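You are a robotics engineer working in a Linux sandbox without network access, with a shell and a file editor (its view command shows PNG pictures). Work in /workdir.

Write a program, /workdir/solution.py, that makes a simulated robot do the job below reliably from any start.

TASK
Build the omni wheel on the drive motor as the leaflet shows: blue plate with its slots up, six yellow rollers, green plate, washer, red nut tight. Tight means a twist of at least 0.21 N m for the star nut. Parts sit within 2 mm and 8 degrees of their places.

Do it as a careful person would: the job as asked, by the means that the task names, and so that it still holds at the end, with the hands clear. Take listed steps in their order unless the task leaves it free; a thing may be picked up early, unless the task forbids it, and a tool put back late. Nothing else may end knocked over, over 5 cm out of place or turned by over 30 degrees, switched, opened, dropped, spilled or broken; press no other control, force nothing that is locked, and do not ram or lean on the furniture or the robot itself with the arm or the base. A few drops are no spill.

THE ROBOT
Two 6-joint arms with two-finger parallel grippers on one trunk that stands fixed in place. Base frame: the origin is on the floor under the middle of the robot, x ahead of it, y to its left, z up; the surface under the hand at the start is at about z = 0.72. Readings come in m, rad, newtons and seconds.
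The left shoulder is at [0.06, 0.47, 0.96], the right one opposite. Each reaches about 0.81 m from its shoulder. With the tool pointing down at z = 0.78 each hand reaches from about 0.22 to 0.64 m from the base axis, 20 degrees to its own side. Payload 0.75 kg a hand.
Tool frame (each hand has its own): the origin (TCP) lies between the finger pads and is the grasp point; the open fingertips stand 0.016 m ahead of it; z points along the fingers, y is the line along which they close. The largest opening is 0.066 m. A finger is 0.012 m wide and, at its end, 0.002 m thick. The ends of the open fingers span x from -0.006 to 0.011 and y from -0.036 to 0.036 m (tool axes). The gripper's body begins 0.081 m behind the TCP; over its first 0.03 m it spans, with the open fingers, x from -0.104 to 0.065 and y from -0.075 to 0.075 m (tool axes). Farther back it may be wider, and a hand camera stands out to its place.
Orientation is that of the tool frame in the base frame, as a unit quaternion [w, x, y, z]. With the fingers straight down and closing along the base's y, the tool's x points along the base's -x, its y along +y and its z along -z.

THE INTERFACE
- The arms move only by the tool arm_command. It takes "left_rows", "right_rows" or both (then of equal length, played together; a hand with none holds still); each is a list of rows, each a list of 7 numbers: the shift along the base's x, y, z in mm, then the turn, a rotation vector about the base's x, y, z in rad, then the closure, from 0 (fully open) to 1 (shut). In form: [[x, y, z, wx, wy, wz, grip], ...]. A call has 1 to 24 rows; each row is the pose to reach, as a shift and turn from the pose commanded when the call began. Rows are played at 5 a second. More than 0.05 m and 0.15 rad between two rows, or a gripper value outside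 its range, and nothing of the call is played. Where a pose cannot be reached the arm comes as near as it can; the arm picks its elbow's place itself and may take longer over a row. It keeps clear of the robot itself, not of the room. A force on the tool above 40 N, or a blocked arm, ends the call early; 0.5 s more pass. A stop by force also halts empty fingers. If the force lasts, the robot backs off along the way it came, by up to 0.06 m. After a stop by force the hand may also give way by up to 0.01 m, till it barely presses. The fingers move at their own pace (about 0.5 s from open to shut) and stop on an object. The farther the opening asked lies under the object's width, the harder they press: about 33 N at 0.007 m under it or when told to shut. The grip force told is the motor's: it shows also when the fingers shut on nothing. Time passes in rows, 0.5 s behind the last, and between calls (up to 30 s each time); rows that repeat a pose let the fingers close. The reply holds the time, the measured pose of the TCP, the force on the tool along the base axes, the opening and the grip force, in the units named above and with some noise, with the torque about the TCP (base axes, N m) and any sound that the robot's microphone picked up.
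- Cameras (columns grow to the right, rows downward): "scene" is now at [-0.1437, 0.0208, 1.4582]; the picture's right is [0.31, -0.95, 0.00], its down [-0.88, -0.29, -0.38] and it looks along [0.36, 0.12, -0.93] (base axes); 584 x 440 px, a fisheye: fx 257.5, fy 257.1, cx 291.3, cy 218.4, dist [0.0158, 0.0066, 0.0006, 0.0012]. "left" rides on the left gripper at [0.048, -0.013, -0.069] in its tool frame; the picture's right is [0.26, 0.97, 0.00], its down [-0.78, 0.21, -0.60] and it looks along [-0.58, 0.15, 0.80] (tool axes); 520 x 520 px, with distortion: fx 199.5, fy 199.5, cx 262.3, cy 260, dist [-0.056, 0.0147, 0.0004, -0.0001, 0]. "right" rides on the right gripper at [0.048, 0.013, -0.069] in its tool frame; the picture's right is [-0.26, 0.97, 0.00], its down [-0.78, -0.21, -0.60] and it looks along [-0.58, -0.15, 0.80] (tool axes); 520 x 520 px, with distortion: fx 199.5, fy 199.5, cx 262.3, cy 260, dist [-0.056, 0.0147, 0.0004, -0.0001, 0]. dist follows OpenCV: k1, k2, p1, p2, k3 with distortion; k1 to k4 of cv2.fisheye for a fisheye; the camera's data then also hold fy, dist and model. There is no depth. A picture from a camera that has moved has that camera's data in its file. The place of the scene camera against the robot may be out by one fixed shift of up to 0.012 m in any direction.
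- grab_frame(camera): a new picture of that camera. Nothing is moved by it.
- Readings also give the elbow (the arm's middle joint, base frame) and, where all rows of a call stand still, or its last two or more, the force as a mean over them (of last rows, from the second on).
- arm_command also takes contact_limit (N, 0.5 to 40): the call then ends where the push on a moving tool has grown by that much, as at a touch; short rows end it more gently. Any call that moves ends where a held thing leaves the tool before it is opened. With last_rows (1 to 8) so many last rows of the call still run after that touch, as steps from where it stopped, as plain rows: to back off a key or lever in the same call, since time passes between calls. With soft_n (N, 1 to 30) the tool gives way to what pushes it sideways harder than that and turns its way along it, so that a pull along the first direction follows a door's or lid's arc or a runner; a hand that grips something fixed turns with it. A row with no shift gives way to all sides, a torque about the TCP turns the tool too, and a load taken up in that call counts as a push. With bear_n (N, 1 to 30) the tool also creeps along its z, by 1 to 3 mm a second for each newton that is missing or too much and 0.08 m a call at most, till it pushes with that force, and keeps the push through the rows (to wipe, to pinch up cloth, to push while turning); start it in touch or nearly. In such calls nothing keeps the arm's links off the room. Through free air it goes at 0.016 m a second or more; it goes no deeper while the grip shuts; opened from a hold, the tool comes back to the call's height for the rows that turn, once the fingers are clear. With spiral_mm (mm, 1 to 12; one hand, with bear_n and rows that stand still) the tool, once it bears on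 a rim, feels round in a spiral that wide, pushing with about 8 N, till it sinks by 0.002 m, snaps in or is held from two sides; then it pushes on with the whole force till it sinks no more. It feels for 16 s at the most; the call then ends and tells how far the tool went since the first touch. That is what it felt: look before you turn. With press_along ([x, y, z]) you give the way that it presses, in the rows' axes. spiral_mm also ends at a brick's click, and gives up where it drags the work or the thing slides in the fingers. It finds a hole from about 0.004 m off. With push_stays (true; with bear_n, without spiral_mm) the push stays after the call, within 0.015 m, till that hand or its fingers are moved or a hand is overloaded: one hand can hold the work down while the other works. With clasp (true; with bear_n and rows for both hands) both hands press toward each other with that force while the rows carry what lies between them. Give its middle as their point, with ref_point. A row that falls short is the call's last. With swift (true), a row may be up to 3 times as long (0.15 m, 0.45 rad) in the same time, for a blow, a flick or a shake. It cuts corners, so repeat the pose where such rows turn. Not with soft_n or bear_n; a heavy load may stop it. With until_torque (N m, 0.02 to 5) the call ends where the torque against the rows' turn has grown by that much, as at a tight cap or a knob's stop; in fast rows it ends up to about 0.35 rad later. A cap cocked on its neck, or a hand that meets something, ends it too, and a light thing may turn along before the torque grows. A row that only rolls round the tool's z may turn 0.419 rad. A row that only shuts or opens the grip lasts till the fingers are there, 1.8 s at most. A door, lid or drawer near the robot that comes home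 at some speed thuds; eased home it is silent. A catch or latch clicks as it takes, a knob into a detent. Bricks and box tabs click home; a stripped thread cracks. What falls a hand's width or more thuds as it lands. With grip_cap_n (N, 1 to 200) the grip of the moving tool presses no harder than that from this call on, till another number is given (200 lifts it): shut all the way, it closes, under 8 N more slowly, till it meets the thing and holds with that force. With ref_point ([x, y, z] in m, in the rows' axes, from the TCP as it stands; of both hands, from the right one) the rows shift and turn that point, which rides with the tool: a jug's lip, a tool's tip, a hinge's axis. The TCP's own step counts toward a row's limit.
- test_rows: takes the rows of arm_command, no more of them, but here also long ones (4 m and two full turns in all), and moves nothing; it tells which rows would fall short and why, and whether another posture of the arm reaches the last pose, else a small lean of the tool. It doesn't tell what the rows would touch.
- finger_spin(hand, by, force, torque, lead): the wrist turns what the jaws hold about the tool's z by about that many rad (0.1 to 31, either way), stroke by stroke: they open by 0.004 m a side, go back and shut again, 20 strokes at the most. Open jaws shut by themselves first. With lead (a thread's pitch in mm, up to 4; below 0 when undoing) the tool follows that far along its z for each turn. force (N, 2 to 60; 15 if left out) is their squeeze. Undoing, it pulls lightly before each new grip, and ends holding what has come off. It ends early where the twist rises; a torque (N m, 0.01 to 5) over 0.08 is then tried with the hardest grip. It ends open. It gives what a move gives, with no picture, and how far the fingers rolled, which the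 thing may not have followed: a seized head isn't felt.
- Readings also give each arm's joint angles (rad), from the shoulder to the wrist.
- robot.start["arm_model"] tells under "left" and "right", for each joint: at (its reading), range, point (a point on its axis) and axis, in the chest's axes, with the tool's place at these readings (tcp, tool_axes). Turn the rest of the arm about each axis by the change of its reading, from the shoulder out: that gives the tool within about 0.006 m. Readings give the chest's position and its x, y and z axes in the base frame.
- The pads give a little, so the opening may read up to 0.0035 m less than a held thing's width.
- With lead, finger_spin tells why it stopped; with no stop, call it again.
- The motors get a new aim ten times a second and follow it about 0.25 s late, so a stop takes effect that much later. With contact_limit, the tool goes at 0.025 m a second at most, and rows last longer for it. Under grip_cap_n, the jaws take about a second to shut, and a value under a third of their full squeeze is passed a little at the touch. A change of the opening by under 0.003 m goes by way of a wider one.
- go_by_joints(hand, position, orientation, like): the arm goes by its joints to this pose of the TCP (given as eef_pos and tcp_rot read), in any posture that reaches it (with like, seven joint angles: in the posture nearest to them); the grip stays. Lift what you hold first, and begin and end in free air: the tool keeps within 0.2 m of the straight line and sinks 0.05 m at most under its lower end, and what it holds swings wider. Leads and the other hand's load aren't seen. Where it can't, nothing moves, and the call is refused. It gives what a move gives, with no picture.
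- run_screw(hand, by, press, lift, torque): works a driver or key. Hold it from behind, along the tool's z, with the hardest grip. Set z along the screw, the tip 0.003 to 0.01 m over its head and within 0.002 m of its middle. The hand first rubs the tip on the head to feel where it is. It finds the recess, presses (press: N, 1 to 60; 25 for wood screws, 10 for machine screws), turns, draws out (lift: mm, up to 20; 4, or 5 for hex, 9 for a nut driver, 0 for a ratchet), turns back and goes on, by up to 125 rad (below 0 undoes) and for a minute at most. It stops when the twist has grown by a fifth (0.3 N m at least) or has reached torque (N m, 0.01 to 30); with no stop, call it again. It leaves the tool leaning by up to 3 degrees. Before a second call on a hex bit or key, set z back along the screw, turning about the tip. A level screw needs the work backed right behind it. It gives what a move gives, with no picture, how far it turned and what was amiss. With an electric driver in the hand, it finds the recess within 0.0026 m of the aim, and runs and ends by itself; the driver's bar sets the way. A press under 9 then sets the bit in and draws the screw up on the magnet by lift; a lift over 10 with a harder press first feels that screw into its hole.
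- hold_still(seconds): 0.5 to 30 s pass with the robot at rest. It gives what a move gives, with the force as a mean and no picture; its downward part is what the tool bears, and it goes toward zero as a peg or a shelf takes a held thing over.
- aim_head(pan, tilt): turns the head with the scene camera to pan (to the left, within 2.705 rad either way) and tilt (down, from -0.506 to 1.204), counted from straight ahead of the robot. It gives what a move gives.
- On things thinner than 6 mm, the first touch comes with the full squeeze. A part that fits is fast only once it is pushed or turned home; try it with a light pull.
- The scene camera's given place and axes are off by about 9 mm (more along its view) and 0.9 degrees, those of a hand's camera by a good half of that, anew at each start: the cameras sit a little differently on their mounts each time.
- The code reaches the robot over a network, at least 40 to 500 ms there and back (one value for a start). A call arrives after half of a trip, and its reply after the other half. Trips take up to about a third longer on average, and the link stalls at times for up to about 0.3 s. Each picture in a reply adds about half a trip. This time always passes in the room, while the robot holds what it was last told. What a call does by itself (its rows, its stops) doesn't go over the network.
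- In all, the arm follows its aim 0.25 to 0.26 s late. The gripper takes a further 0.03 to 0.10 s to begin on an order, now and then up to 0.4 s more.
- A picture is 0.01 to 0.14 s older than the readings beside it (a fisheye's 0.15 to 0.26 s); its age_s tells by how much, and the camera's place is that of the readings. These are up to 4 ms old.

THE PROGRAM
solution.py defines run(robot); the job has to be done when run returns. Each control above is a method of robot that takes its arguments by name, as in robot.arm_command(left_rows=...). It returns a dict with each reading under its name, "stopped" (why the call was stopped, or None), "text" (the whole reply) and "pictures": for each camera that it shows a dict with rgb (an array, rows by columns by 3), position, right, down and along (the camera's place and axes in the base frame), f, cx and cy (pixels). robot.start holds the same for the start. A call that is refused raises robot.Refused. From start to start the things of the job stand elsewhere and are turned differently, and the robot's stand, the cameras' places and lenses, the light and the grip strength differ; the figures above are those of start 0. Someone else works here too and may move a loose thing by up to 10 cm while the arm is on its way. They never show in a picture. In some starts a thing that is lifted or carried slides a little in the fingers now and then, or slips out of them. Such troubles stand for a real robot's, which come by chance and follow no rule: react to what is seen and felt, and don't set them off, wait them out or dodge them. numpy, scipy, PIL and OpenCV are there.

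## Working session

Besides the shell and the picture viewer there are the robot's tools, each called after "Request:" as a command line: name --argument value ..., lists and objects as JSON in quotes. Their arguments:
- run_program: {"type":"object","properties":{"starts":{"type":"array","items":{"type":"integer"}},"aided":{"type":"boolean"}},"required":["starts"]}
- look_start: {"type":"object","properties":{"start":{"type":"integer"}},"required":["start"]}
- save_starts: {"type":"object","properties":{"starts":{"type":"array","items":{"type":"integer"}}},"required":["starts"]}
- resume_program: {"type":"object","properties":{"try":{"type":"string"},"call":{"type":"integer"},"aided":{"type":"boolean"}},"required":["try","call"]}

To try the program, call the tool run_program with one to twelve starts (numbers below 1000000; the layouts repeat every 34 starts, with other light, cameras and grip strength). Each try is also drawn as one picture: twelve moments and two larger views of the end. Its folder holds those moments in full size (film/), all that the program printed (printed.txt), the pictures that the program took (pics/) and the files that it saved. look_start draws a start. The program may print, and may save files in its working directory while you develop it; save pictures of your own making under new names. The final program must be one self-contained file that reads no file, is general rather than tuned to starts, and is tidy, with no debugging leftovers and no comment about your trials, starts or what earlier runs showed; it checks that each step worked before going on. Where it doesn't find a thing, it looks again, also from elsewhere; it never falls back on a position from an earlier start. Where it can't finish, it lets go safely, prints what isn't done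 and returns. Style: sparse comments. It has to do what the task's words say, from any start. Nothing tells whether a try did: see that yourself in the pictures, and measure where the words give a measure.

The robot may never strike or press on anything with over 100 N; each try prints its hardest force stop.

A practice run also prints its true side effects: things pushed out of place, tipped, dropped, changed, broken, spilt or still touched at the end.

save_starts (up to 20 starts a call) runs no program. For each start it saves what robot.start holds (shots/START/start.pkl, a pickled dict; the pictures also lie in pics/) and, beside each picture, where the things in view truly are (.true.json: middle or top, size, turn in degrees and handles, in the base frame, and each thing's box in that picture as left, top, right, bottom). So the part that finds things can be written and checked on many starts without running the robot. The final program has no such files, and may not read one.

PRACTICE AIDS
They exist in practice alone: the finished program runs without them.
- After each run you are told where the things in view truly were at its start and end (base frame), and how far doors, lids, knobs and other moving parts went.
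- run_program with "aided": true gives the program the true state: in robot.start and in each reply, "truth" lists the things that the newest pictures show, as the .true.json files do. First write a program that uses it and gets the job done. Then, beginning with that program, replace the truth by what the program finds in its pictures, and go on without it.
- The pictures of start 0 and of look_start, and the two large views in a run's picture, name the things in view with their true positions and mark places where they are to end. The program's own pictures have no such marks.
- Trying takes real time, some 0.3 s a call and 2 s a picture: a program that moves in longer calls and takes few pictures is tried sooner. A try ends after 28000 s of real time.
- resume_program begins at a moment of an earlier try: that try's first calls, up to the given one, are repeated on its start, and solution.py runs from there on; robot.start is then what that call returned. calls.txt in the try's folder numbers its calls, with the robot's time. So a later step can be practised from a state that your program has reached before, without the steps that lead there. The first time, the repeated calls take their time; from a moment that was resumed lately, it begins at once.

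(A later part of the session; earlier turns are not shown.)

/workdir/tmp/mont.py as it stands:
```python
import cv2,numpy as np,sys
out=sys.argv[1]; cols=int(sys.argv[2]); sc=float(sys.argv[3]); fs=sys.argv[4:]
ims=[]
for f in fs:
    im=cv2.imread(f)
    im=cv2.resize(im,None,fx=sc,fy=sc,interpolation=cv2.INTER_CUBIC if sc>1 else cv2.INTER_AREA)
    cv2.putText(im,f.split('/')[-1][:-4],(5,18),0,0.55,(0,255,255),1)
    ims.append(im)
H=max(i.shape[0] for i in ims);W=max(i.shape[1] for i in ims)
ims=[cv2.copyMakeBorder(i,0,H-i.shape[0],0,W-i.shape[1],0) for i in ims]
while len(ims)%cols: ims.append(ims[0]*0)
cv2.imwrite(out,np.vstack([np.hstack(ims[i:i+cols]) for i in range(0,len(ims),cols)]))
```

Request:
run_program --starts '[0,12,15]' --aided true

```text
start 0: the program ran to its end; ended at 42 s after 45 calls; force stops 0; side effects: none; picture: runs/005_start0/film.png
truly, at the start (base frame, m): slotted plate middle [0.392, -0.138, 0.742], turned -71.0 degrees; wheel roller middle [0.278, 0.31, 0.73], turned -59.0 degrees; wheel roller middle [0.281, 0.178, 0.73], turned 8.0 degrees; wheel roller middle [0.286, 0.049, 0.73], turned -111.0 degrees; wheel roller middle [0.364, 0.063, 0.73], turned -4.0 degrees; wheel roller middle [0.332, 0.163, 0.739], turned 120.0 degrees; wheel roller middle [0.417, 0.138, 0.73], turned 88.0 degrees; cover plate middle [0.558, -0.148, 0.728], turned 31.0 degrees; thick washer middle [0.406, -0.222, 0.741], turned -81.0 degrees; star nut middle [0.355, -0.014, 0.732], turned 143.0 degrees; plate holder middle [0.397, -0.167, 0.731], turned -81.0 degrees; roller holder middle [0.355, 0.2, 0.726], turned -90.0 degrees; wheel leaflet middle [0.543, 0.301, 0.853], turned -90.0 degrees
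truly, at the end (base frame, m): slotted plate middle [0.392, -0.138, 0.742], turned -71.0 degrees; wheel roller middle [0.278, 0.31, 0.73], turned -59.0 degrees; wheel roller middle [0.281, 0.178, 0.73], turned 8.0 degrees; wheel roller middle [0.286, 0.049, 0.73], turned -111.0 degrees; wheel roller middle [0.364, 0.063, 0.73], turned -4.0 degrees; wheel roller middle [0.332, 0.163, 0.739], turned 120.0 degrees; wheel roller middle [0.417, 0.138, 0.73], turned 88.0 degrees; cover plate middle [0.558, -0.148, 0.728], turned 31.0 degrees; thick washer middle [0.406, -0.222, 0.741], turned -81.0 degrees; star nut middle [0.355, -0.014, 0.732], turned 143.0 degrees; plate holder middle [0.397, -0.167, 0.731], turned -81.0 degrees; roller holder middle [0.355, 0.2, 0.726], turned -90.0 degrees; wheel leaflet middle [0.543, 0.301, 0.853], turned -90.0 degrees
04, -0.07] o 0.0658 0.1
 t 11.5 cmd [ 0.4019 -0.1391  0.792 ] err mm [-5.6 -2.5  1.8] deg [-0.24 -0.1   0.61] F [-4.5, -4.9, 0.8] T [0.02, -0.07, 0.09] o 0.0658 0.0
 t 13.8 cmd [ 0.3973 -0.1465  0.792 ] err mm [-3.9 -1.7 -4.9] deg [-1.24 -0.1  -0.02] F [4.6, 5.2, -3.0] T [0.0, 0.06, 0.04] o 0.0658 0.0
 t 16.2 cmd [ 0.3896 -0.1477  0.792 ] err mm [-1.5 -4.8 -5.4] deg [-2.48  0.39 -0.09] F [4.5, 3.7, -2.8] T [0.09, -0.01, 0.06] o 0.0658 0.1
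 t 18.0 cmd [ 0.3898 -0.1469  0.7881] err mm [-4.7 -0.6 -4.2] deg [-2.26  0.44 -0.34] F [3.9, 5.0, -2.6] T [-0.05, 0.08, 0.02] o 0.0658 0.1
 t 20.0 cmd [ 0.3909 -0.1281  0.792 ] err mm [ -6.3 -21.9  -9.4] deg [ -0.97 -21.08 121.22] F [-0.6, -1.3, -2.5] T [0.05, -0.05, 0.01] o 0.0658 0.0
 t 21.0 cmd [ 0.3991 -0.1309  0.792 ] err mm [-15.1 -17.8  -8.9] deg [  8.72 -46.87 167.93] F [-2.0, -1.2, -1.5] T [0.01, -0.08, 0.11] o 0.0658 0.2
 t 22.0 cmd [ 0.3991 -0.1309  0.792 ] err mm [-14.9 -17.5  -8.7] deg [-29.65  -1.44 166.02] F [0.0, 1.2, -2.0] T [-0.09, 0.06, 0.06] o 0.0658 0.0
 t 23.6 cmd [ 0.3991 -0.1309  0.792 ] err mm [-13.  -17.2  -2.3] deg [  9.9  -42.87 162.05] F [-4.8, -2.4, 2.8] T [-0.04, -0.07, -0.08] o 0.0658 0.1
 t 26.8 cmd [0.458 0.014 0.897] err mm [ -9.1 -19.8  -8. ] deg [-15.06 -77.2  147.69] F [-5.6, -4.7, 1.2] T [-0.02, -0.02, -0.04] o 0.0658 0.0
 t 28.1 cmd [ 0.4389 -0.0092  0.867 ] err mm [-12.6 -15.1 -16. ] deg [-13.98 -76.91 148.36] F [6.5, 5.6, -1.6] T [-0.07, 0.04, 0.05] o 0.0658 0.1
 t 29.7 cmd [ 0.4135 -0.0401  0.867 ] err mm [-13.1 -19.7 -18.6] deg [ 15.4  -40.1  162.14] F [-0.2, -1.3, -3.7] T [0.07, -0.03, 0.04] o 0.0658 0.0
 t 31.1 cmd [0.458 0.014 0.887] err mm [-38.4 -59.  -28.9] deg [  49.06   47.58 -145.97] F [6.2, 5.5, -2.6] T [0.0, 0.05, 0.11] o 0.0658 0.1
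 t 34.3 cmd [0.458 0.014 0.887] err mm [-38.  -59.8 -18.2] deg [ 54.54 -53.06 158.65] F [-6.8, -6.7, 2.2] T [-0.05, -0.04, -0.09] o 0.0658 0.0
 t 36.7 cmd [ 0.4326 -0.0169  0.877 ] err mm [-40.  -59.9 -28.5] deg [ -7.44 -74.82 160.79] F [7.1, 4.0, -3.4] T [-0.04, 0.0, 0.12] o 0.0658 0.0
 t 38.3 cmd [ 0.4326 -0.0169  0.907 ] err mm [-42.8 -61.8 -32.3] deg [ -6.65 -73.93 160.35] F [-1.0, -0.5, -3.4] T [0.07, -0.01, -0.03] o 0.0401 0.2
 t 40.1 cmd [ 0.4326 -0.0169  0.907 ] err mm [-42.3 -62.1 -31.9] deg [ -6.83 -73.6  160.48] F [0.1, -0.7, -2.9] T [0.06, -0.01, 0.01] o 0.0201 0.0
 t 41.9 cmd [ 0.4326 -0.0169  0.907 ] err mm [-41.6 -61.3 -31. ] deg [ -7.16 -73.71 160.33] F [1.4, 1.7, -3.0] T [-0.09, 0.0, 0.04] o 0.0002 26.1
80.76040148735046

start 12: the program ran to its end; ended at 44 s after 45 calls; force stops 0; side effects: none; picture: runs/005_start12/film.png
truly, at the start (base frame, m): slotted plate middle [0.397, -0.195, 0.742], turned -94.0 degrees; wheel roller middle [0.297, -0.099, 0.73], turned 68.0 degrees; wheel roller middle [0.322, -0.042, 0.73], turned 173.0 degrees; wheel roller middle [0.503, -0.121, 0.73], turned -148.0 degrees; wheel roller middle [0.314, 0.007, 0.73], turned -102.0 degrees; wheel roller middle [0.377, 0.033, 0.73], turned 103.0 degrees; wheel roller middle [0.354, 0.289, 0.73], turned -110.0 degrees; cover plate middle [0.562, -0.333, 0.728], turned 90.0 degrees; thick washer middle [0.376, -0.277, 0.741], turned -104.0 degrees; star nut middle [0.48, -0.379, 0.732], turned 87.0 degrees; roller holder middle [0.355, 0.15, 0.726], turned -90.0 degrees; plate holder middle [0.389, -0.224, 0.731], turned -104.0 degrees; wheel leaflet middle [0.523, 0.24, 0.853], turned -93.0 degrees
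truly, at the end (base frame, m): slotted plate middle [0.397, -0.195, 0.742], turned -94.0 degrees; wheel roller middle [0.297, -0.099, 0.73], turned 68.0 degrees; wheel roller middle [0.322, -0.042, 0.73], turned 173.0 degrees; wheel roller middle [0.503, -0.121, 0.73], turned -148.0 degrees; wheel roller middle [0.314, 0.007, 0.73], turned -102.0 degrees; wheel roller middle [0.377, 0.033, 0.73], turned 103.0 degrees; wheel roller middle [0.354, 0.289, 0.73], turned -110.0 degrees; cover plate middle [0.562, -0.333, 0.728], turned 90.0 degrees; thick washer middle [0.376, -0.277, 0.741], turned -104.0 degrees; star nut middle [0.48, -0.379, 0.732], turned 87.0 degrees; plate holder middle [0.389, -0.224, 0.731], turned -104.0 degrees; roller holder middle [0.355, 0.15, 0.726], turned -90.0 degrees; wheel leaflet middle [0.523, 0.24, 0.853], turned -93.0 degrees
, -0.04] o 0.066 0.0
 t 12.2 cmd [ 0.4068 -0.1971  0.792 ] err mm [-6.4 -3.7  1.4] deg [ 0.   -0.    0.53] F [-4.1, -3.7, 1.3] T [0.02, -0.09, 0.15] o 0.066 0.0
 t 14.6 cmd [ 0.4014 -0.204   0.792 ] err mm [-4.5 -3.1 -2.9] deg [-1.18  0.06  0.32] F [1.0, 0.4, -1.5] T [0.03, 0.0, 0.05] o 0.066 0.1
 t 17.0 cmd [ 0.3936 -0.2044  0.792 ] err mm [-3.2 -5.3 -4.5] deg [-1.98  0.43 -0.04] F [4.5, 2.9, -3.2] T [0.07, -0.02, 0.07] o 0.066 0.0
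 t 18.8 cmd [ 0.3939 -0.2037  0.7881] err mm [-4.7 -1.2 -3.2] deg [-1.95  0.6  -0.4 ] F [3.6, 4.7, -2.6] T [-0.03, 0.09, 0.02] o 0.066 0.1
 t 20.9 cmd [ 0.3969 -0.185   0.792 ] err mm [ -8.5 -21.8  -8. ] deg [ -3.2  -20.88 119.34] F [-0.2, -0.7, -3.3] T [0.02, -0.02, 0.02] o 0.066 0.0
 t 22.1 cmd [ 0.4047 -0.1887  0.792 ] err mm [-16.8 -15.5  -7.5] deg [  2.62 -47.54 165.73] F [2.0, 1.2, -2.3] T [-0.06, 0.04, 0.08] o 0.066 0.2
 t 23.1 cmd [ 0.4047 -0.1887  0.792 ] err mm [-16.  -16.5  -7.1] deg [-29.57   1.78 163.95] F [1.3, 1.9, -1.3] T [-0.06, 0.05, -0.05] o 0.066 0.1
 t 24.7 cmd [ 0.4047 -0.1887  0.792 ] err mm [-15.3 -16.6  -2.4] deg [  5.91 -43.03 160.38] F [-4.1, -0.6, 2.0] T [-0.03, -0.04, 0.0] o 0.066 0.0
 t 28.0 cmd [ 0.438 -0.047  0.897] err mm [-13.1 -21.1  -6.1] deg [-17.97 -75.59 146.23] F [-3.9, -4.0, 1.4] T [-0.05, 0.08, -0.01] o 0.066 0.0
 t 29.4 cmd [ 0.418  -0.0694  0.867 ] err mm [-12.5 -15.3  -8.8] deg [-17.57 -75.53 146.83] F [3.6, 3.5, -2.1] T [-0.01, 0.05, 0.05] o 0.066 0.1
 t 31.0 cmd [ 0.3914 -0.0992  0.867 ] err mm [-15.3 -19.4 -13.8] deg [ 13.98 -40.66 160.52] F [-1.6, -0.8, -2.6] T [0.03, -0.02, 0.0] o 0.066 0.1
 t 32.6 cmd [ 0.438 -0.047  0.887] err mm [-39.5 -51.9 -24.8] deg [  56.83   44.4  -150.08] F [4.9, 3.9, -1.9] T [-0.04, 0.05, 0.07] o 0.066 0.1
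 t 36.5 cmd [ 0.438 -0.047  0.887] err mm [-39.2 -50.3 -18.1] deg [ -59.53   46.09 -150.25] F [-9.4, -7.5, 0.2] T [0.04, 0.02, -0.06] o 0.066 0.1
 t 38.9 cmd [ 0.4113 -0.0768  0.877 ] err mm [-43.  -48.2 -23.9] deg [  -1.53   73.68 -149.78] F [6.0, 4.0, -1.4] T [-0.03, -0.02, 0.1] o 0.066 0.0
 t 40.5 cmd [ 0.4113 -0.0768  0.907 ] err mm [-44.5 -49.9 -28.1] deg [  -2.16   73.29 -150.27] F [-0.6, 0.2, -3.8] T [0.05, -0.08, 0.02] o 0.0403 0.1
 t 42.3 cmd [ 0.4113 -0.0768  0.907 ] err mm [-44.4 -49.6 -26.6] deg [  -2.16   73.29 -150.27] F [-1.5, -0.5, -2.4] T [0.0, -0.14, 0.01] o 0.0199 0.1
 t 44.1 cmd [ 0.4113 -0.0768  0.907 ] err mm [-43.6 -49.5 -26.3] deg [  -2.01   73.36 -150.23] F [1.3, 1.7, -2.7] T [0.0, 0.03, 0.02] o 0.0001 25.8
83.11273074150085

start 15: the program ran to its end; ended at 40 s after 45 calls; force stops 0; side effects: none; picture: runs/005_start15/film.png
truly, at the start (base frame, m): slotted plate middle [0.37, -0.295, 0.742], turned -53.0 degrees; wheel roller middle [0.304, -0.132, 0.73], turned 176.0 degrees; wheel roller middle [0.349, 0.172, 0.73], turned -88.0 degrees; wheel roller middle [0.275, 0.136, 0.73], turned -141.0 degrees; wheel roller middle [0.319, -0.191, 0.73], turned -71.0 degrees; wheel roller middle [0.341, -0.184, 0.73], turned -87.0 degrees; wheel roller middle [0.274, 0.087, 0.73], turned 88.0 degrees; cover plate middle [0.593, -0.243, 0.728], turned 61.0 degrees; thick washer middle [0.409, -0.37, 0.741], turned -63.0 degrees; star nut middle [0.523, -0.417, 0.732], turned 83.0 degrees; roller holder middle [0.355, 0.05, 0.726], turned -90.0 degrees; wheel leaflet middle [0.522, 0.147, 0.853], turned -92.0 degrees; plate holder middle [0.383, -0.321, 0.731], turned -63.0 degrees
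truly, at the end (base frame, m): slotted plate middle [0.37, -0.295, 0.742], turned -53.0 degrees; wheel roller middle [0.304, -0.132, 0.73], turned 176.0 degrees; wheel roller middle [0.349, 0.172, 0.73], turned -88.0 degrees; wheel roller middle [0.275, 0.136, 0.73], turned -141.0 degrees; wheel roller middle [0.319, -0.191, 0.73], turned -71.0 degrees; wheel roller middle [0.341, -0.184, 0.73], turned -87.0 degrees; wheel roller middle [0.274, 0.087, 0.73], turned 88.0 degrees; cover plate middle [0.593, -0.243, 0.728], turned 61.0 degrees; thick washer middle [0.409, -0.37, 0.741], turned -63.0 degrees; star nut middle [0.523, -0.417, 0.732], turned 83.0 degrees; plate holder middle [0.383, -0.321, 0.731], turned -63.0 degrees; roller holder middle [0.355, 0.05, 0.726], turned -90.0 degrees; wheel leaflet middle [0.522, 0.147, 0.853], turned -92.0 degrees
0659 0.0
 t 11.0 cmd [ 0.3793 -0.2988  0.792 ] err mm [-5.7 -0.4  1.3] deg [-0.49 -0.14  0.69] F [-3.7, -2.5, 1.8] T [-0.03, -0.03, 0.07] o 0.0659 0.0
 t 13.2 cmd [ 0.3728 -0.3046  0.792 ] err mm [-2.3  0.7 -0.7] deg [-1.4   0.05  0.52] F [3.0, 2.2, -0.4] T [-0.07, 0.06, 0.13] o 0.0659 0.1
 t 15.5 cmd [ 0.3651 -0.3037  0.792 ] err mm [-0.7 -3.  -2.9] deg [-1.87  1.16  0.04] F [4.9, 1.4, -2.9] T [0.03, -0.05, 0.07] o 0.0659 0.2
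 t 17.2 cmd [ 0.3655 -0.303   0.7881] err mm [-3.2  1.7 -1.6] deg [-1.72  1.48  0.2 ] F [3.9, 3.2, -3.3] T [0.01, 0.08, -0.04] o 0.0659 0.0
 t 19.2 cmd [ 0.3716 -0.2851  0.792 ] err mm [-10.1 -19.5  -7.5] deg [ -5.79 -19.48 113.35] F [0.2, -0.1, -2.9] T [0.0, 0.02, 0.06] o 0.0659 0.1
 t 20.1 cmd [ 0.3787 -0.2901  0.792 ] err mm [-18.8 -12.4  -7.4] deg [ -4.79 -46.06 159.6 ] F [-2.3, 0.0, -2.8] T [-0.03, -0.06, 0.07] o 0.0659 0.1
 t 21.0 cmd [ 0.3787 -0.2901  0.792 ] err mm [-16.1 -13.   -6.9] deg [-25.62   7.49 158.22] F [0.1, -0.9, -1.7] T [-0.01, 0.06, 0.05] o 0.0659 0.0
 t 22.4 cmd [ 0.3787 -0.2901  0.792 ] err mm [-16.  -10.9  -4. ] deg [  1.28 -41.38 154.81] F [-4.3, -0.2, 2.1] T [-0.01, -0.09, -0.03] o 0.0659 0.0
 t 25.4 cmd [ 0.437 -0.14   0.897] err mm [-15.5 -17.8  -9.1] deg [-23.54 -69.1  141.74] F [-4.1, -3.7, 0.6] T [0.01, 0.05, -0.01] o 0.0659 0.1
 t 26.8 cmd [ 0.4144 -0.1598  0.867 ] err mm [-12.  -10.4  -3.9] deg [-24.36 -69.97 142.16] F [2.1, 2.2, 2.9] T [0.02, 0.02, 0.05] o 0.0659 0.1
 t 28.2 cmd [ 0.3843 -0.1861  0.867 ] err mm [-16.4 -14.8 -14.3] deg [ 11.08 -39.15 154.32] F [-1.5, -0.7, -4.1] T [0.01, -0.04, -0.01] o 0.0659 0.0
 t 29.7 cmd [ 0.437 -0.14   0.887] err mm [-40.  -40.9 -24.1] deg [  64.84   36.7  -158.42] F [5.4, 2.7, -2.0] T [-0.07, 0.0, 0.1] o 0.0659 0.0
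 t 33.4 cmd [ 0.437 -0.14   0.887] err mm [-41.8 -42.8 -19.7] deg [ -53.66   55.88 -158.82] F [-7.0, -3.5, 1.2] T [0.03, 0.0, -0.11] o 0.0659 0.1
 t 35.6 cmd [ 0.4069 -0.1663  0.877 ] err mm [-43.8 -38.2 -22.9] deg [   9.4    75.   -158.04] F [5.4, 2.5, -2.4] T [-0.03, 0.01, 0.12] o 0.0659 0.0
 t 37.1 cmd [ 0.4069 -0.1663  0.907 ] err mm [-46.4 -39.2 -26.4] deg [   8.74   75.35 -158.69] F [0.1, 1.3, -3.3] T [0.08, -0.06, -0.05] o 0.0401 0.2
 t 38.7 cmd [ 0.4069 -0.1663  0.907 ] err mm [-45.9 -39.1 -26. ] deg [   8.96   75.26 -158.68] F [0.7, 0.9, -3.3] T [0.08, 0.03, 0.0] o 0.0197 0.1
 t 40.4 cmd [ 0.4069 -0.1663  0.907 ] err mm [-45.1 -38.9 -25.6] deg [   9.39   75.23 -158.79] F [0.6, 0.9, -3.4] T [0.02, 0.06, 0.01] o 0.0003 25.7
80.73566627502441
```

```bash
cd /workdir; for d in $(ls -d runs/* | tail -3); do tail -1 $d/printed.txt; grep STOP $d/printed.txt; done; ls runs
```

```text
80.76040148735046
83.11273074150085
80.73566627502441
003_start0
004_start0
005_start0
005_start12
005_start15
```

```bash
cd /workdir; python3 tmp/mont.py tmp/a.png 4 0.75 $(ls runs/005_start0/pics/*right.png | sed -n '2,9p;14,21p')
```

```text
(no output)
```

View /workdir/tmp/a.png

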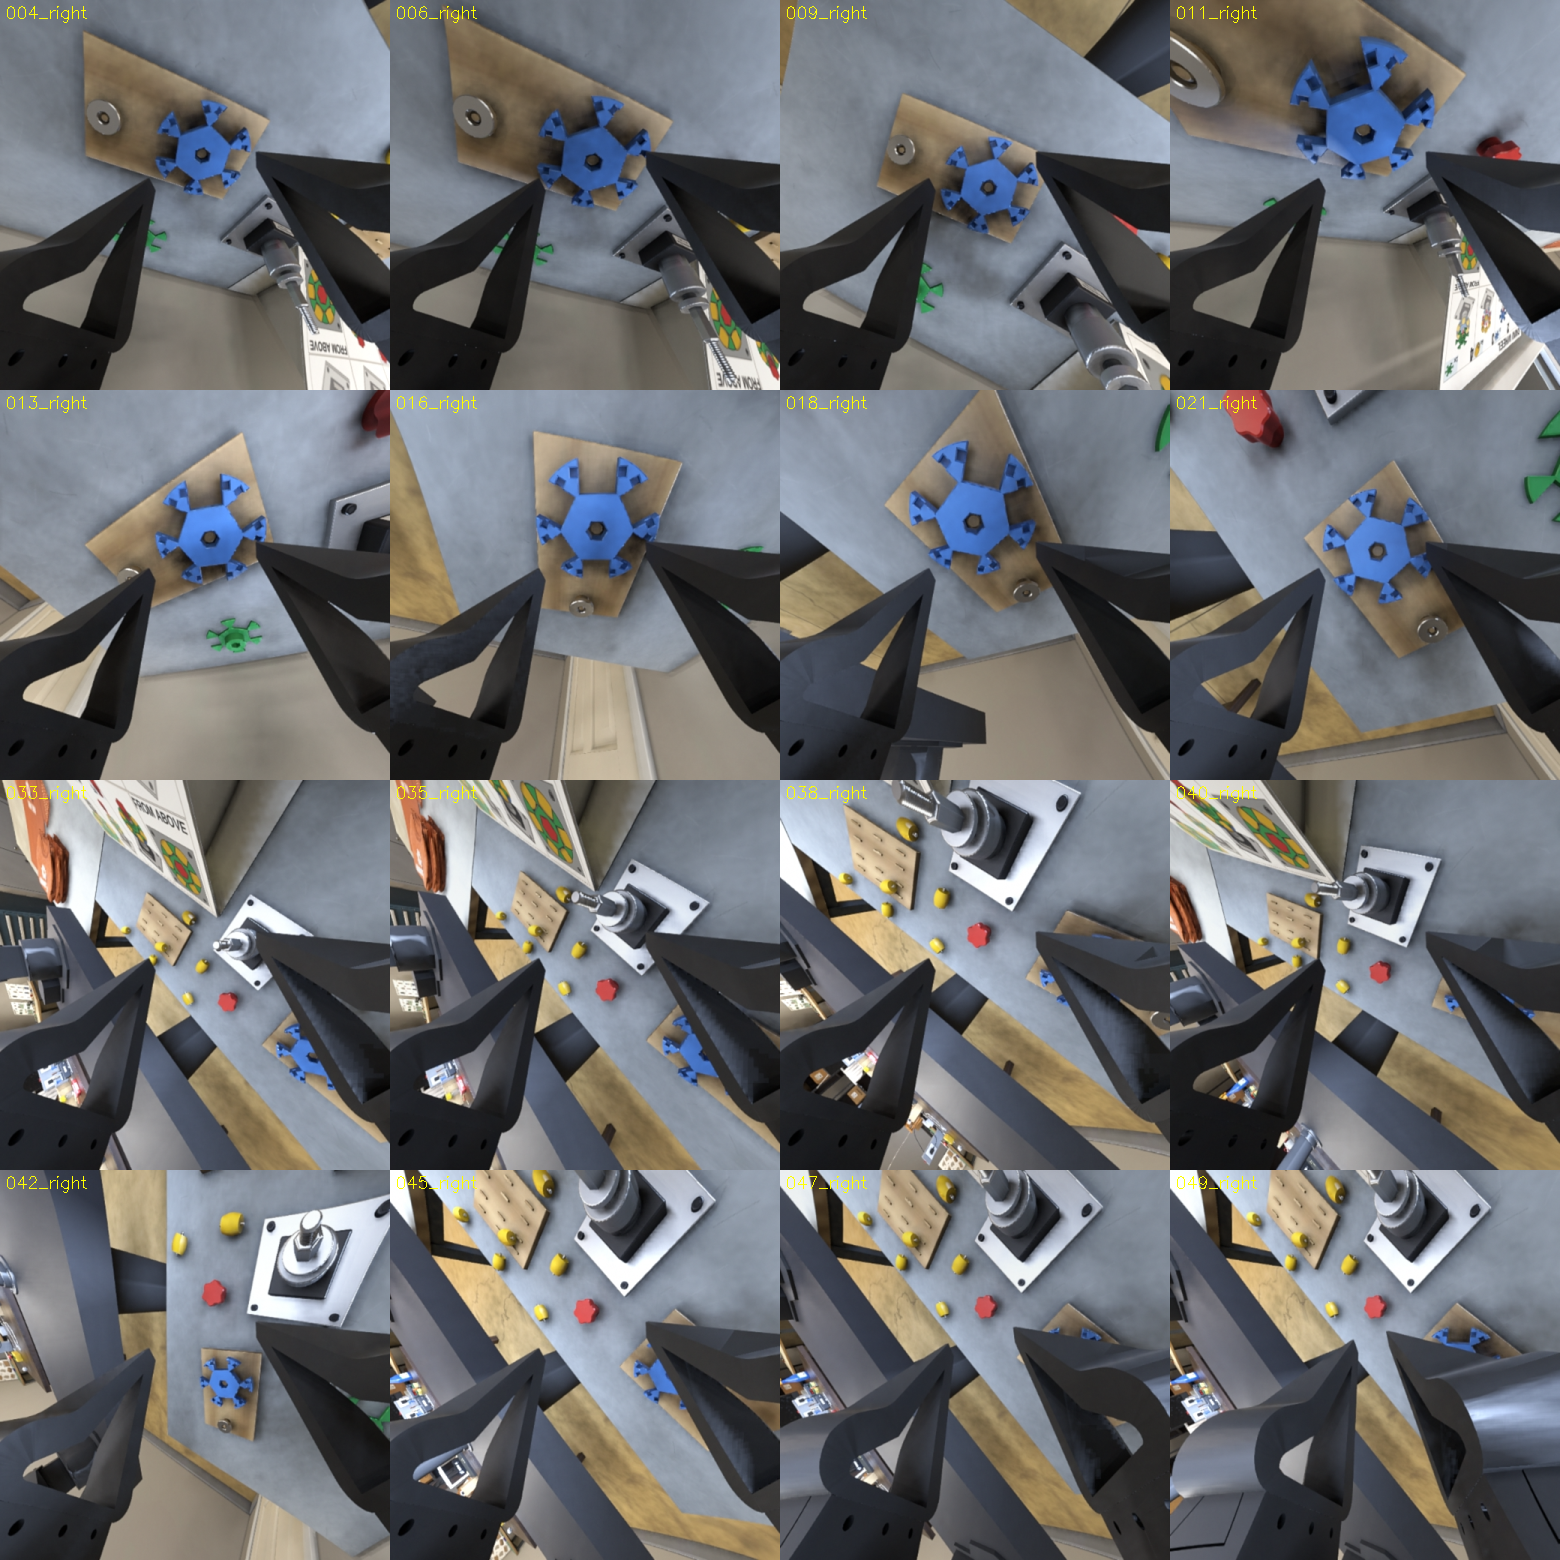

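```bash
cd /workdir; mkdir -p src; cat > src/a_head.py <<'E'
"""Builds the omni wheel on the drive motor: blue plate, six rollers, green plate, washer, nut."""
import cv2
import numpy as np
from scipy import ndimage
from scipy.spatial import ConvexHull
from scipy.spatial.transform import Rotation

MM = 1e-3
DEG = np.pi / 180
SIXTH = np.pi / 3
UP = np.array([0.0, 0.0, 1.0])
HANDS = ("left", "right")


# ---------------------------------------------------------------- rigid motions

def rot(v):
    return Rotation.from_rotvec(v).as_matrix()


def rotvec(R):
    return Rotation.from_matrix(R).as_rotvec()


def rz(a):
    c, s = np.cos(a), np.sin(a)
    return np.array([[c, -s, 0], [s, c, 0], [0, 0, 1.0]])


def pose(p=(0, 0, 0), R=None):
    T = np.eye(4)
    T[:3, 3] = p
    if R is not None:
        T[:3, :3] = R
    return T


def inv(T):
    return pose(-T[:3, :3].T @ T[:3, 3], T[:3, :3].T)


def apply(T, X):
    return np.asarray(X) @ T[:3, :3].T + T[:3, 3]


def shifted(T, d):
    return pose(T[:3, 3] + d, T[:3, :3])


def unit(v):
    return v / np.maximum(np.linalg.norm(v, axis=-1, keepdims=True), 1e-12)


def wrap(a, period=2 * np.pi):
    return (a + period / 2) % period - period / 2


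def heading(v):
    return np.arctan2(v[1], v[0])


def flat(a):
    return np.array([np.cos(a), np.sin(a), 0.0])


def gap(A, B):
    """Shift and turn that lead from pose A to pose B."""
    return np.r_[B[:3, 3] - A[:3, 3], rotvec(B[:3, :3] @ A[:3, :3].T)]


def nudged(T, d):
    return pose(T[:3, 3] + d[:3], rot(d[3:]) @ T[:3, :3])


def turn_between(a, b):
    axis = np.cross(a, b)
    return rot(unit(axis) * np.arctan2(np.linalg.norm(axis), a @ b))


E
cat > src/b_view.py <<'E'
# ---------------------------------------------------------------- pictures

class View:
    """One picture with its lens; T is the camera's pose."""

    def __init__(self, pic):
        self.rgb = np.asarray(pic["rgb"], np.float32)
        u, _, v = np.linalg.svd(np.array([pic["right"], pic["down"], pic["along"]], float).T)
        self.T = pose(pic["position"], u @ v)
        self.f = np.array([pic["f"], pic.get("fy", pic["f"])])
        self.c = np.array([pic["cx"], pic["cy"]])
        self.k = np.r_[pic.get("dist", []), np.zeros(5)]
        self.fisheye = pic.get("model") == "fisheye"
        self.size = np.array(self.rgb.shape[1::-1])
        self.maps = {}

    def _bend(self, r2):
        k = self.k
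        if self.fisheye:
            return 1 + r2 * (k[0] + r2 * (k[1] + r2 * (k[2] + r2 * k[3])))
        return 1 + r2 * (k[0] + r2 * (k[1] + r2 * k[4]))

    def _skew(self, a):
        x, y, k = a[..., 0], a[..., 1], self.k
        r2 = x * x + y * y
        return np.stack([2 * k[2] * x * y + k[3] * (r2 + 2 * x * x),
                         k[2] * (r2 + 2 * y * y) + 2 * k[3] * x * y], -1)

    def project(self, X):
        """Pixels of points given in the camera's frame."""
        if self.fisheye:
            r = np.maximum(np.hypot(X[..., 0], X[..., 1]), 1e-9)
            t = np.arctan2(r, X[..., 2])
            a = X[..., :2] * (t * self._bend(t * t) / r)[..., None]
        else:
            a = np.clip(X[..., :2] / np.maximum(X[..., 2:], 1e-4), -4, 4)
            a = a * self._bend((a * a).sum(-1))[..., None] + self._skew(a)
        return a * self.f + self.c

    def rays(self, uv):
        d = (np.asarray(uv, float) - self.c) / self.f
        a = d
        for _ in range(12):
            a = (d if self.fisheye else d - self._skew(a)) / self._bend((a * a).sum(-1))[..., None]
        if self.fisheye:
            t = np.maximum(np.linalg.norm(a, axis=-1, keepdims=True), 1e-9)
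            return np.concatenate([a * np.sin(t) / t, np.cos(t)], -1)
        return unit(np.concatenate([a, np.ones_like(a[..., :1])], -1))

    def pixels(self, X):
        return self.project(apply(inv(self.T), X))

    def on_level(self, uv, z):
        r = self.rays(uv) @ self.T[:3, :3].T
        return self.T[:3, 3] + r * ((z - self.T[2, 3]) / np.minimum(r[..., 2], -1e-3))[..., None]

    def inside(self, uv, margin=3):
        return ((uv > margin) & (uv < self.size - 1 - margin)).all(-1)

    def sample(self, image, uv):
        shape = uv.shape[:-1]
        if uv.size == 0:
            return np.zeros(shape + image.shape[2:], np.float32)
        m = uv.reshape(shape[0], -1, 2).astype(np.float32)
        out = cv2.remap(image, m, None, cv2.INTER_LINEAR, borderMode=cv2.BORDER_REPLICATE)
        return out.reshape(shape + image.shape[2:])

    def colour(self, name):
        """How much each pixel looks like the plastic of that colour, 0 to 1."""
        if name not in self.maps:
            r, g, b = np.moveaxis(cv2.GaussianBlur(self.balanced(), (0, 0), 0.6), -1, 0)
            top = np.maximum(np.maximum(r, g), b) + 12
            if name == "blue":
                v = ramp((b - r) / top, 0.22, 0.42) * ramp((b - g) / top, 0.04, 0.14)
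            elif name == "green":
                v = ramp((g - r) / top, 0.15, 0.35) * ramp((g - b) / top, 0.05, 0.20)
            elif name == "red":
                v = ramp((r - g) / top, 0.25, 0.45) * ramp((g - b) / top, 0.25, 0.12)
            else:
                v = ramp((g - b) / top, 0.25, 0.45) * ramp((r - g) / top, 0.42, 0.30) * ramp((r - g) / top, -0.15, -0.05)
            self.maps[name] = v.astype(np.float32)
        return self.maps[name]

    def balanced(self):
        """The picture with the colour cast taken out, going by its greyish parts."""
        if "balanced" not in self.maps:
            px = self.rgb[::4, ::4].reshape(-1, 3)
            top, low = px.max(1), px.min(1)
            grey = px[(top > 50) & (top < 245) & (top - low < 0.33 * top)]
            cast = np.median(grey / grey.mean(1, keepdims=True), 0) if len(grey) > 200 else np.ones(3)
            self.maps["balanced"] = self.rgb / cast.astype(np.float32)
        return self.maps["balanced"]


def ramp(v, zero, one):
    return np.clip((v - zero) / (one - zero), 0, 1)


E
cat > src/c_shape.py <<'E'
# ---------------------------------------------------------------- shapes

class Shape:
    """A union of convex pieces, with points strewn along their edges."""

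    def __init__(self, pieces, spacing=0.8 * MM):
        planes, self.starts, rows = [], [], []
        for index, corners in enumerate(pieces):
            hull = ConvexHull(corners)
            self.starts.append(sum(map(len, planes)))
            planes.append(hull.equations[np.unique(hull.equations.round(6), axis=0, return_index=True)[1]])
            for i, (tri, near) in enumerate(zip(hull.simplices, hull.neighbors)):
                for k, j in enumerate(near):
                    n1, n2 = hull.equations[i, :3], hull.equations[j, :3]
                    if j < i or n1 @ n2 > 1 - 1e-7:
                        continue
                    a, b = corners[np.delete(tri, k)]
                    length = np.linalg.norm(b - a)
                    count = max(1, round(length / spacing))
                    for s in (np.arange(count) + 0.5) / count:
                        rows.append(np.r_[a + s * (b - a), (b - a) / length, n1, n2, length / count, index])
        self.planes = np.vstack(planes).astype(np.float32)
        rows = np.array(rows)
        open_air = self.depth(rows[:, :3] + 0.1 * MM * unit(rows[:, 6:9] + rows[:, 9:12])) > 0.03 * MM
        rows = rows[open_air]
        self.points, self.tangents, self.n1, self.n2 = (rows[:, i:i + 3] for i in (0, 3, 6, 9))
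        self.lengths, self.piece = rows[:, 12], rows[:, 13].astype(int)
        self.corners = np.vstack(pieces)

    def depth(self, X):
        """Roughly how far points lie outside the shape."""
        d = X @ self.planes[:, :3].T + self.planes[:, 3]
        return np.maximum.reduceat(d, self.starts, axis=1).min(1)

    def reach(self, eye, directions):
        """Length of each ray up to the shape, infinite where it misses."""
        slope = directions.astype(np.float32) @ self.planes[:, :3].T
        slope[slope == 0] = 1e-12
        t = -(self.planes[:, :3] @ eye + self.planes[:, 3]).astype(np.float32) / slope
        enter = np.maximum.reduceat(np.where(slope < 0, t, 0), self.starts, axis=1)
        leave = np.minimum.reduceat(np.where(slope > 0, t, np.inf), self.starts, axis=1)
        return np.where(enter < leave, enter, np.inf).min(1)

    def reach_from_camera(self, T, rays):
        return self.reach(inv(T)[:3, 3], rays @ T[:3, :3])


def prism(outline, z0, z1):
    outline = np.asarray(outline, float)
    return np.vstack([np.c_[outline, np.full(len(outline), z)] for z in (z0, z1)]) * MM


def ring(radius, n, phase=0.0):
    a = phase + 2 * np.pi * np.arange(n) / n
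    return radius * np.c_[np.cos(a), np.sin(a)]


def lathe(profile, n=32):
    """A convex body of revolution from (radius, height) pairs in mm."""
    return np.vstack([np.c_[ring(r, n), np.full(n, z)] for r, z in profile]) * MM


def sixfold(pieces):
    return [p @ rz(k * SIXTH).T for k in range(6) for p in pieces]


def hex_sector(inner, outer, z0, z1):
    t = np.tan(SIXTH / 2)
    return prism([(inner, -inner * t), (inner, inner * t), (outer, outer * t), (outer, -outer * t)], z0, z1)


def post(core, half, rim, z0, z1):
    """The wedge between two roller pockets."""
    first = np.arcsin(half / rim)
    arc = [rim * flat(a)[:2] for a in np.linspace(first, SIXTH - first, 5)]
    foot = np.array([core, half, 0])
    return prism(arc + [foot[:2], (rz(SIXTH) @ (foot * [1, -1, 1]))[:2]], z0, z1)


E
cat > src/d_fit.py <<'E'
# ---------------------------------------------------------------- fitting shapes to pictures

def outline(view, shape, T, others=(), creases=False, clear=2.5):
    """Visible edge points of a shape at pose T in the camera's frame.

    Gives their indices, pixels and outward normals in the picture."""
    eye = inv(T)[:3, 3]
    sight = shape.points - eye
    f1, f2 = (sight * shape.n1).sum(1) < 0, (sight * shape.n2).sum(1) < 0
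    wanted = f1 != f2
    if creases:
        wanted |= f1 & f2 & ((shape.n1 * shape.n2).sum(1) < 0.8)
    idx = np.flatnonzero(wanted)
    X = apply(T, shape.points[idx])
    uv = view.project(X)
    along = view.project(X + 0.1 * MM * shape.tangents[idx] @ T[:3, :3].T) - uv
    normal = unit(along[:, ::-1] * [1, -1])
    side = view.project(X + 0.1 * MM * (shape.n1[idx] + shape.n2[idx]) @ T[:3, :3].T) - uv
    normal *= np.where((normal * side).sum(1) < 0, -1, 1)[:, None]
    ok = view.inside(uv, 5) & (X[:, 2] > 0.01) & (np.linalg.norm(along, axis=1) > 0.02 * view.f[0] * MM / X[:, 2])
    idx, X, uv, normal = idx[ok], X[ok], uv[ok], normal[ok]
    if len(idx) == 0:
        return idx, uv, normal
    far = np.linalg.norm(X, axis=1)
    if creases:
        ok = shape.reach_from_camera(T, view.rays(uv + 0.3 * normal)) > far - 1.0 * MM
    else:
        ok = np.ones(len(idx), bool)
        for d in (0.3, clear):
            ok[ok] = np.isinf(shape.reach_from_camera(T, view.rays(uv[ok] + d * normal[ok])))
    for other, where in others:
        for d in (-clear, clear):
            ok[ok] = other.reach_from_camera(where, view.rays(uv[ok] + d * normal[ok])) > far[ok]
    return idx[ok], uv[ok], normal[ok]


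def colour_edges(view, colour, uv, normal, span):
    """Offsets along the normals to where the colour ends, and how sure each is."""
    steps = np.arange(-span - 2, span + 2.01, 0.5)
    v = view.sample(view.colour(colour), uv[:, None] + steps[:, None] * normal[:, None])
    drop = (v[:, :-8] + v[:, 2:-6] - v[:, 6:-2] - v[:, 8:]) / 2
    steps = steps[4:-4]
    best = np.argmax(drop * np.exp(-0.5 * (steps / (1.2 * span)) ** 2), 1)
    sure = drop[np.arange(len(uv)), best]
    offset = steps[best]
    fine = np.arange(-2.5, 2.51, 0.5)
    for _ in range(2):
        c = view.sample(view.rgb, uv[:, None] + (offset[:, None] + fine)[..., None] * normal[:, None])
        inner, outer = c[:, :2].mean(1), c[:, -2:].mean(1)
        across = inner - outer
        share = ((c - outer[:, None]) * across[:, None]).sum(-1) / ((across * across).sum(-1)[:, None] + 1)
        offset = offset + np.clip(np.clip(share, 0, 1).sum(1) * 0.5 - 2.75, -1.2, 1.2)
    return offset, ramp(sure, 0.2, 0.5)


def plain_edges(view, uv, normal, span):
    """The same for any edge, whatever its colours."""
    steps = np.arange(-span - 1.5, span + 1.51, 0.5)
    along = normal[:, None, ::-1] * [1, -1]
    at = uv[:, None] + steps[:, None] * normal[:, None]
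    c = sum(view.sample(view.rgb, at + s * along) for s in (-1, 0, 1)) / 3
    rise = np.linalg.norm(c[:, 4:] - c[:, :-4], axis=-1) / ((c[:, 4:] + c[:, :-4]).mean(-1) + 60)
    steps = steps[2:-2]
    peak = (rise[:, 1:-1] >= rise[:, :-2]) & (rise[:, 1:-1] >= rise[:, 2:])
    worth = np.minimum(rise[:, 1:-1], 0.25) * peak * np.exp(-0.5 * (steps[1:-1] / (0.6 * span)) ** 2)
    best, row = np.argmax(worth, 1) + 1, np.arange(len(uv))
    a, b, c = rise[row, best - 1], rise[row, best], rise[row, best + 1]
    offset = steps[best] + 0.5 * np.clip((a - c) / (2 * (a - 2 * b + c) - 1e-9), -0.5, 0.5)
    return offset, ramp(b, 0.03, 0.12) * (worth.max(1) > 0)


class Fit:
    """A shape's pose in the camera's frame, with what the picture tells about it."""

    def __init__(self, T, info, share, count, rms):
        self.T, self.info, self.share, self.count, self.rms = T, info, share, count, rms


def fit_shape(view, shape, T, colour=None, others=(), prior=None, spans=(8, 5, 3, 2, 2)):
    """Moves the pose T till the shape's edges lie on the picture's.

    prior is (pose, 6x6 information) for shifts and turns about the shape's origin."""
    T0, firm = prior if prior else (T, np.diag([1 / 0.05 ** 2] * 3 + [1 / 0.5 ** 2] * 3))
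    info, share, count, rms = np.zeros((6, 6)), 0.0, 0, 9.0
    for span in spans:
        idx, uv, normal = outline(view, shape, T, others, creases=colour is None)
        if len(idx) < 12:
            return Fit(T, np.zeros((6, 6)), 0.0, 0, 9.0)
        offset, sure = colour_edges(view, colour, uv, normal, span) if colour else plain_edges(view, uv, normal, span)
        goal = uv + offset[:, None] * normal
        X = apply(T, shape.points[idx])
        # Neighbouring pixels tell much the same, so a point counts by the length that it stands for.
        weight = np.minimum(shape.lengths[idx] * view.f[0] / X[:, 2], 4) / 4
        for _ in range(3):
            X = apply(T, shape.points[idx])
            at = view.project(X)
            slope = np.stack([((view.project(X + 1e-5 * e) - at) * normal).sum(1) for e in np.eye(3)], 1) / 1e-5
            J = np.c_[slope, np.cross(X - T[:3, 3], slope)]
            miss = ((goal - at) * normal).sum(1)
            scale = 0.25 * span
            w = weight * sure / (1 + (miss / scale) ** 2) ** 2 / max(scale, 0.5) ** 2
            info = J.T @ (J * w[:, None])
            T = nudged(T, np.linalg.solve(info + firm, J.T @ (w * miss) + firm @ gap(T, T0)))
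        good = (np.abs(miss) < 1.0) & (sure > 0.3)
        share, count = (weight * good).sum() / weight.sum(), (weight * good).sum()
        rms = np.sqrt((w * miss ** 2).sum() / max(w.sum(), 1e-9))
    return Fit(T, info, share, count, rms)


E
cat > dev/lib.py <<'E'
import glob,pickle,json,os,time,sys
for _f in sorted(glob.glob('/workdir/src/*.py')): exec(compile(open(_f).read(),_f,'exec'))
np.set_printoptions(precision=4,suppress=True,linewidth=200)
def loadview(path):
    d=json.load(open(path[:-4]+'.json')); d['rgb']=cv2.imread(path)[:,:,::-1].copy(); return View(d)
def draw(view,items,r=None,size=520,centre=None,text=''):
    """items: (shape,T,creases,others)"""
    P=[]
    for it in items:
        idx,uv,n=outline(view,it[0],it[1],it[3] if len(it)>3 else (),creases=it[2] if len(it)>2 else False); P.append(uv)
    A=P[0] if len(P[0]) else np.array([[0,0],[520,520.]])
    c=(A.min(0)+A.max(0))/2 if centre is None else np.array(centre,float); r=r or (A.max(0)-A.min(0)).max()/2*1.15+4
    s=size/2/r; M=np.array([[s,0,size/2-s*c[0]],[0,s,size/2-s*c[1]]])
    im=cv2.warpAffine(np.clip(view.rgb,0,255).astype(np.uint8)[:,:,::-1].copy(),M,(size,size),flags=cv2.INTER_CUBIC)
    for uv,col in zip(P,[(0,0,255),(255,0,255),(0,255,0),(255,255,0)]*9):
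        for q in uv*s+M[:,2]: cv2.circle(im,(int(q[0]*8),int(q[1]*8)),6,col,-1,cv2.LINE_AA,3)
    cv2.putText(im,text,(4,16),0,0.5,(0,255,255),1)
    return im
def sheet(ims,cols,out='/workdir/tmp/a.png'):
    ims=list(ims); H=max(i.shape[0] for i in ims);W=max(i.shape[1] for i in ims)
    ims=[cv2.copyMakeBorder(i,0,H-i.shape[0],0,W-i.shape[1],0) for i in ims]
    while len(ims)%cols: ims.append(ims[0]*0)
    cv2.imwrite(out,np.vstack([np.hstack(ims[i:i+cols]) for i in range(0,len(ims),cols)]))
def orthoim(view,T,z,half,res,img=None):
    g=np.arange(-half,half+1e-9,res); X,Y=np.meshgrid(g,-g)
    uv=view.project(apply(T,np.stack([X,Y,X*0+z],-1)*MM)).astype(np.float32)
    return cv2.remap(view.rgb if img is None else img,uv,None,cv2.INTER_CUBIC)
def truth(t):
    t=t['things'] if isinstance(t,dict) else t
    d={}
    for x in t: d.setdefault(x['name'],[]).append(x)
    return d
E
cat > tmp/t.py <<'E'
exec(open('dev/lib.py').read())
def blue(core=21.5,half=11.2,rim=42.5,bore=6.2,h=10): return Shape(sixfold([hex_sector(bore,core,-h,0),post(core,half,rim,-h,0)]))
S=blue(); ims=[]; res=[]
for run in('005_start0','005_start12','005_start15'):
    log,shots,_=pickle.load(open(f'runs/{run}/log.pkl','rb'))
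    for s in shots:
        if s['tag']!='blue': continue
        v=View(s['pic']); t=truth(s['truth'])['slotted plate'][0]
        W=pose(np.array(t['centre'])+[0,0,0.005],rz(t['yaw']*DEG)); T0=inv(v.T)@W
        m=v.colour('blue'); lab,n=ndimage.label(m>0.5); k=np.argmax(np.bincount(lab.ravel())[1:])+1; c=np.argwhere(lab==k).mean(0)[::-1]
        c0=v.rays(c); T1=pose(R=turn_between(unit(T0[:3,3]),c0))@T0
        t0=time.time(); f=fit_shape(v,S,T1,'blue',spans=(12,8,8,5,3,2,2)); 
        E=W@inv(f.T)
        print(run,'%.2f %.0f %.2f'%(f.share,f.count,f.rms),np.round(gap(v.T,E)*[1e3,1e3,1e3,1/DEG,1/DEG,1/DEG],1),'%.2f'%(time.time()-t0))
        ims.append(draw(v,[(S,f.T)],size=390)); res.append((run,s,f.T,f.share))
sheet(ims[:8]+ims[12:16]+ims[24:28],4); pickle.dump(res,open('tmp/blue.pkl','wb'))
E
python3 tmp/t.py
```

```text
005_start0 0.51 105 0.31 [11.   2.4  3.1 -4.   3.6  0.5] 0.16
005_start0 0.45 111 0.31 [ 9.9 -1.   2.3 -3.   3.4  0.8] 0.15
005_start0 0.47 114 0.31 [16.7 15.2 -1.1 -9.2  6.5  0.5] 0.14
005_start0 0.05 15 0.23 [ -0.4  33.7   9.  -20.1  -7.3  -0.8] 0.11
005_start0 0.48 115 0.31 [10.4 -9.4  2.4  0.   5.   0.9] 0.14
005_start0 0.43 115 0.33 [  1.  -13.9   0.7   3.    2.7   0.6] 0.12
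005_start0 0.44 123 0.31 [-5.1 -6.  -0.7  0.6  0.5  1.1] 0.11
005_start0 0.46 125 0.31 [-13.9  -3.   -1.8   0.8  -3.7   0.9] 0.14
005_start0 0.47 126 0.35 [-13.5   5.6  -2.   -3.   -4.8   0.8] 0.11
005_start0 0.52 141 0.32 [-12.7   4.9  -2.   -2.5  -4.5   1.1] 0.15
005_start0 0.50 134 0.33 [-13.1   0.2  -2.2  -0.1  -4.6   0.9] 0.13
005_start0 0.51 124 0.29 [-9.5 10.8  4.8 -2.9 -2.9  1.2] 0.15
005_start12 0.54 105 0.29 [11.8 -3.4 16.3 -0.6  6.1 -2. ] 0.12
005_start12 0.49 107 0.35 [ 5.5 -8.2 14.4  1.6  4.1 -2. ] 0.11
005_start12 0.53 118 0.35 [21.7 13.1 10.8 -6.3  8.2 -2.2] 0.17
005_start12 0.03 10 0.24 [19.  -6.8  6.7  4.   3.8  0.5] 0.12
005_start12 0.57 121 0.32 [ 2.2 -5.4 15.2  2.2  3.5 -2.2] 0.11
005_start12 0.53 122 0.31 [ -0.2 -10.2  16.    6.5   1.9  -2.1] 0.16
005_start12 0.50 120 0.33 [-8.1 -3.6 14.7  4.4 -3.5 -2.1] 0.13
005_start12 0.49 116 0.32 [-17.3   5.   14.   -1.4  -6.1  -2.4] 0.15
005_start12 0.46 99 0.32 [-4.4  1.3 15.5  0.1 -2.1 -2. ] 0.17
005_start12 0.48 104 0.32 [-2.1  2.6 15.  -0.5 -1.2 -2.2] 0.14
005_start12 0.49 105 0.32 [-2.7  2.2 15.3 -0.3 -1.5 -1.9] 0.16
005_start12 0.47 102 0.31 [ 1.6  1.8 16.5 -2.1 -1.1 -1.6] 0.17
005_start15 0.56 114 0.33 [13.9 -0.3  8.6 -0.4  5.6  1.2] 0.20
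005_start15 0.45 108 0.30 [ 8.  -3.7  6.9  1.   3.4  1. ] 0.16
005_start15 0.53 123 0.32 [26.7  2.9  2.9 -0.4 10.9  0.5] 0.16
005_start15 0.05 14 0.25 [-12.2  12.4  -6.4  -9.8 -17.2   4.7] 0.18
005_start15 0.50 117 0.32 [ 8.9 -9.4  8.1  3.1  4.1  1.1] 0.19
005_start15 0.51 128 0.32 [  1.5 -14.3   7.1   5.5   1.2   1.2] 0.19
005_start15 0.51 131 0.33 [ -7.3 -10.6   6.2   4.1  -2.6   1. ] 0.19
005_start15 0.50 125 0.31 [-12.2 -17.2  -0.9   8.   -5.6   2. ] 0.20
005_start15 0.48 112 0.34 [-3.8  6.1  4.5 -3.4 -1.3  1.3] 0.19
005_start15 0.50 117 0.32 [-9.1  4.7  4.6 -2.6 -3.7  1.4] 0.19
005_start15 0.48 112 0.33 [-3.7  5.8  4.9 -3.2 -1.3  1.3] 0.20
005_start15 0.42 99 0.35 [-1.9  4.8  8.5 -1.2 -2.7  1.3] 0.19
```

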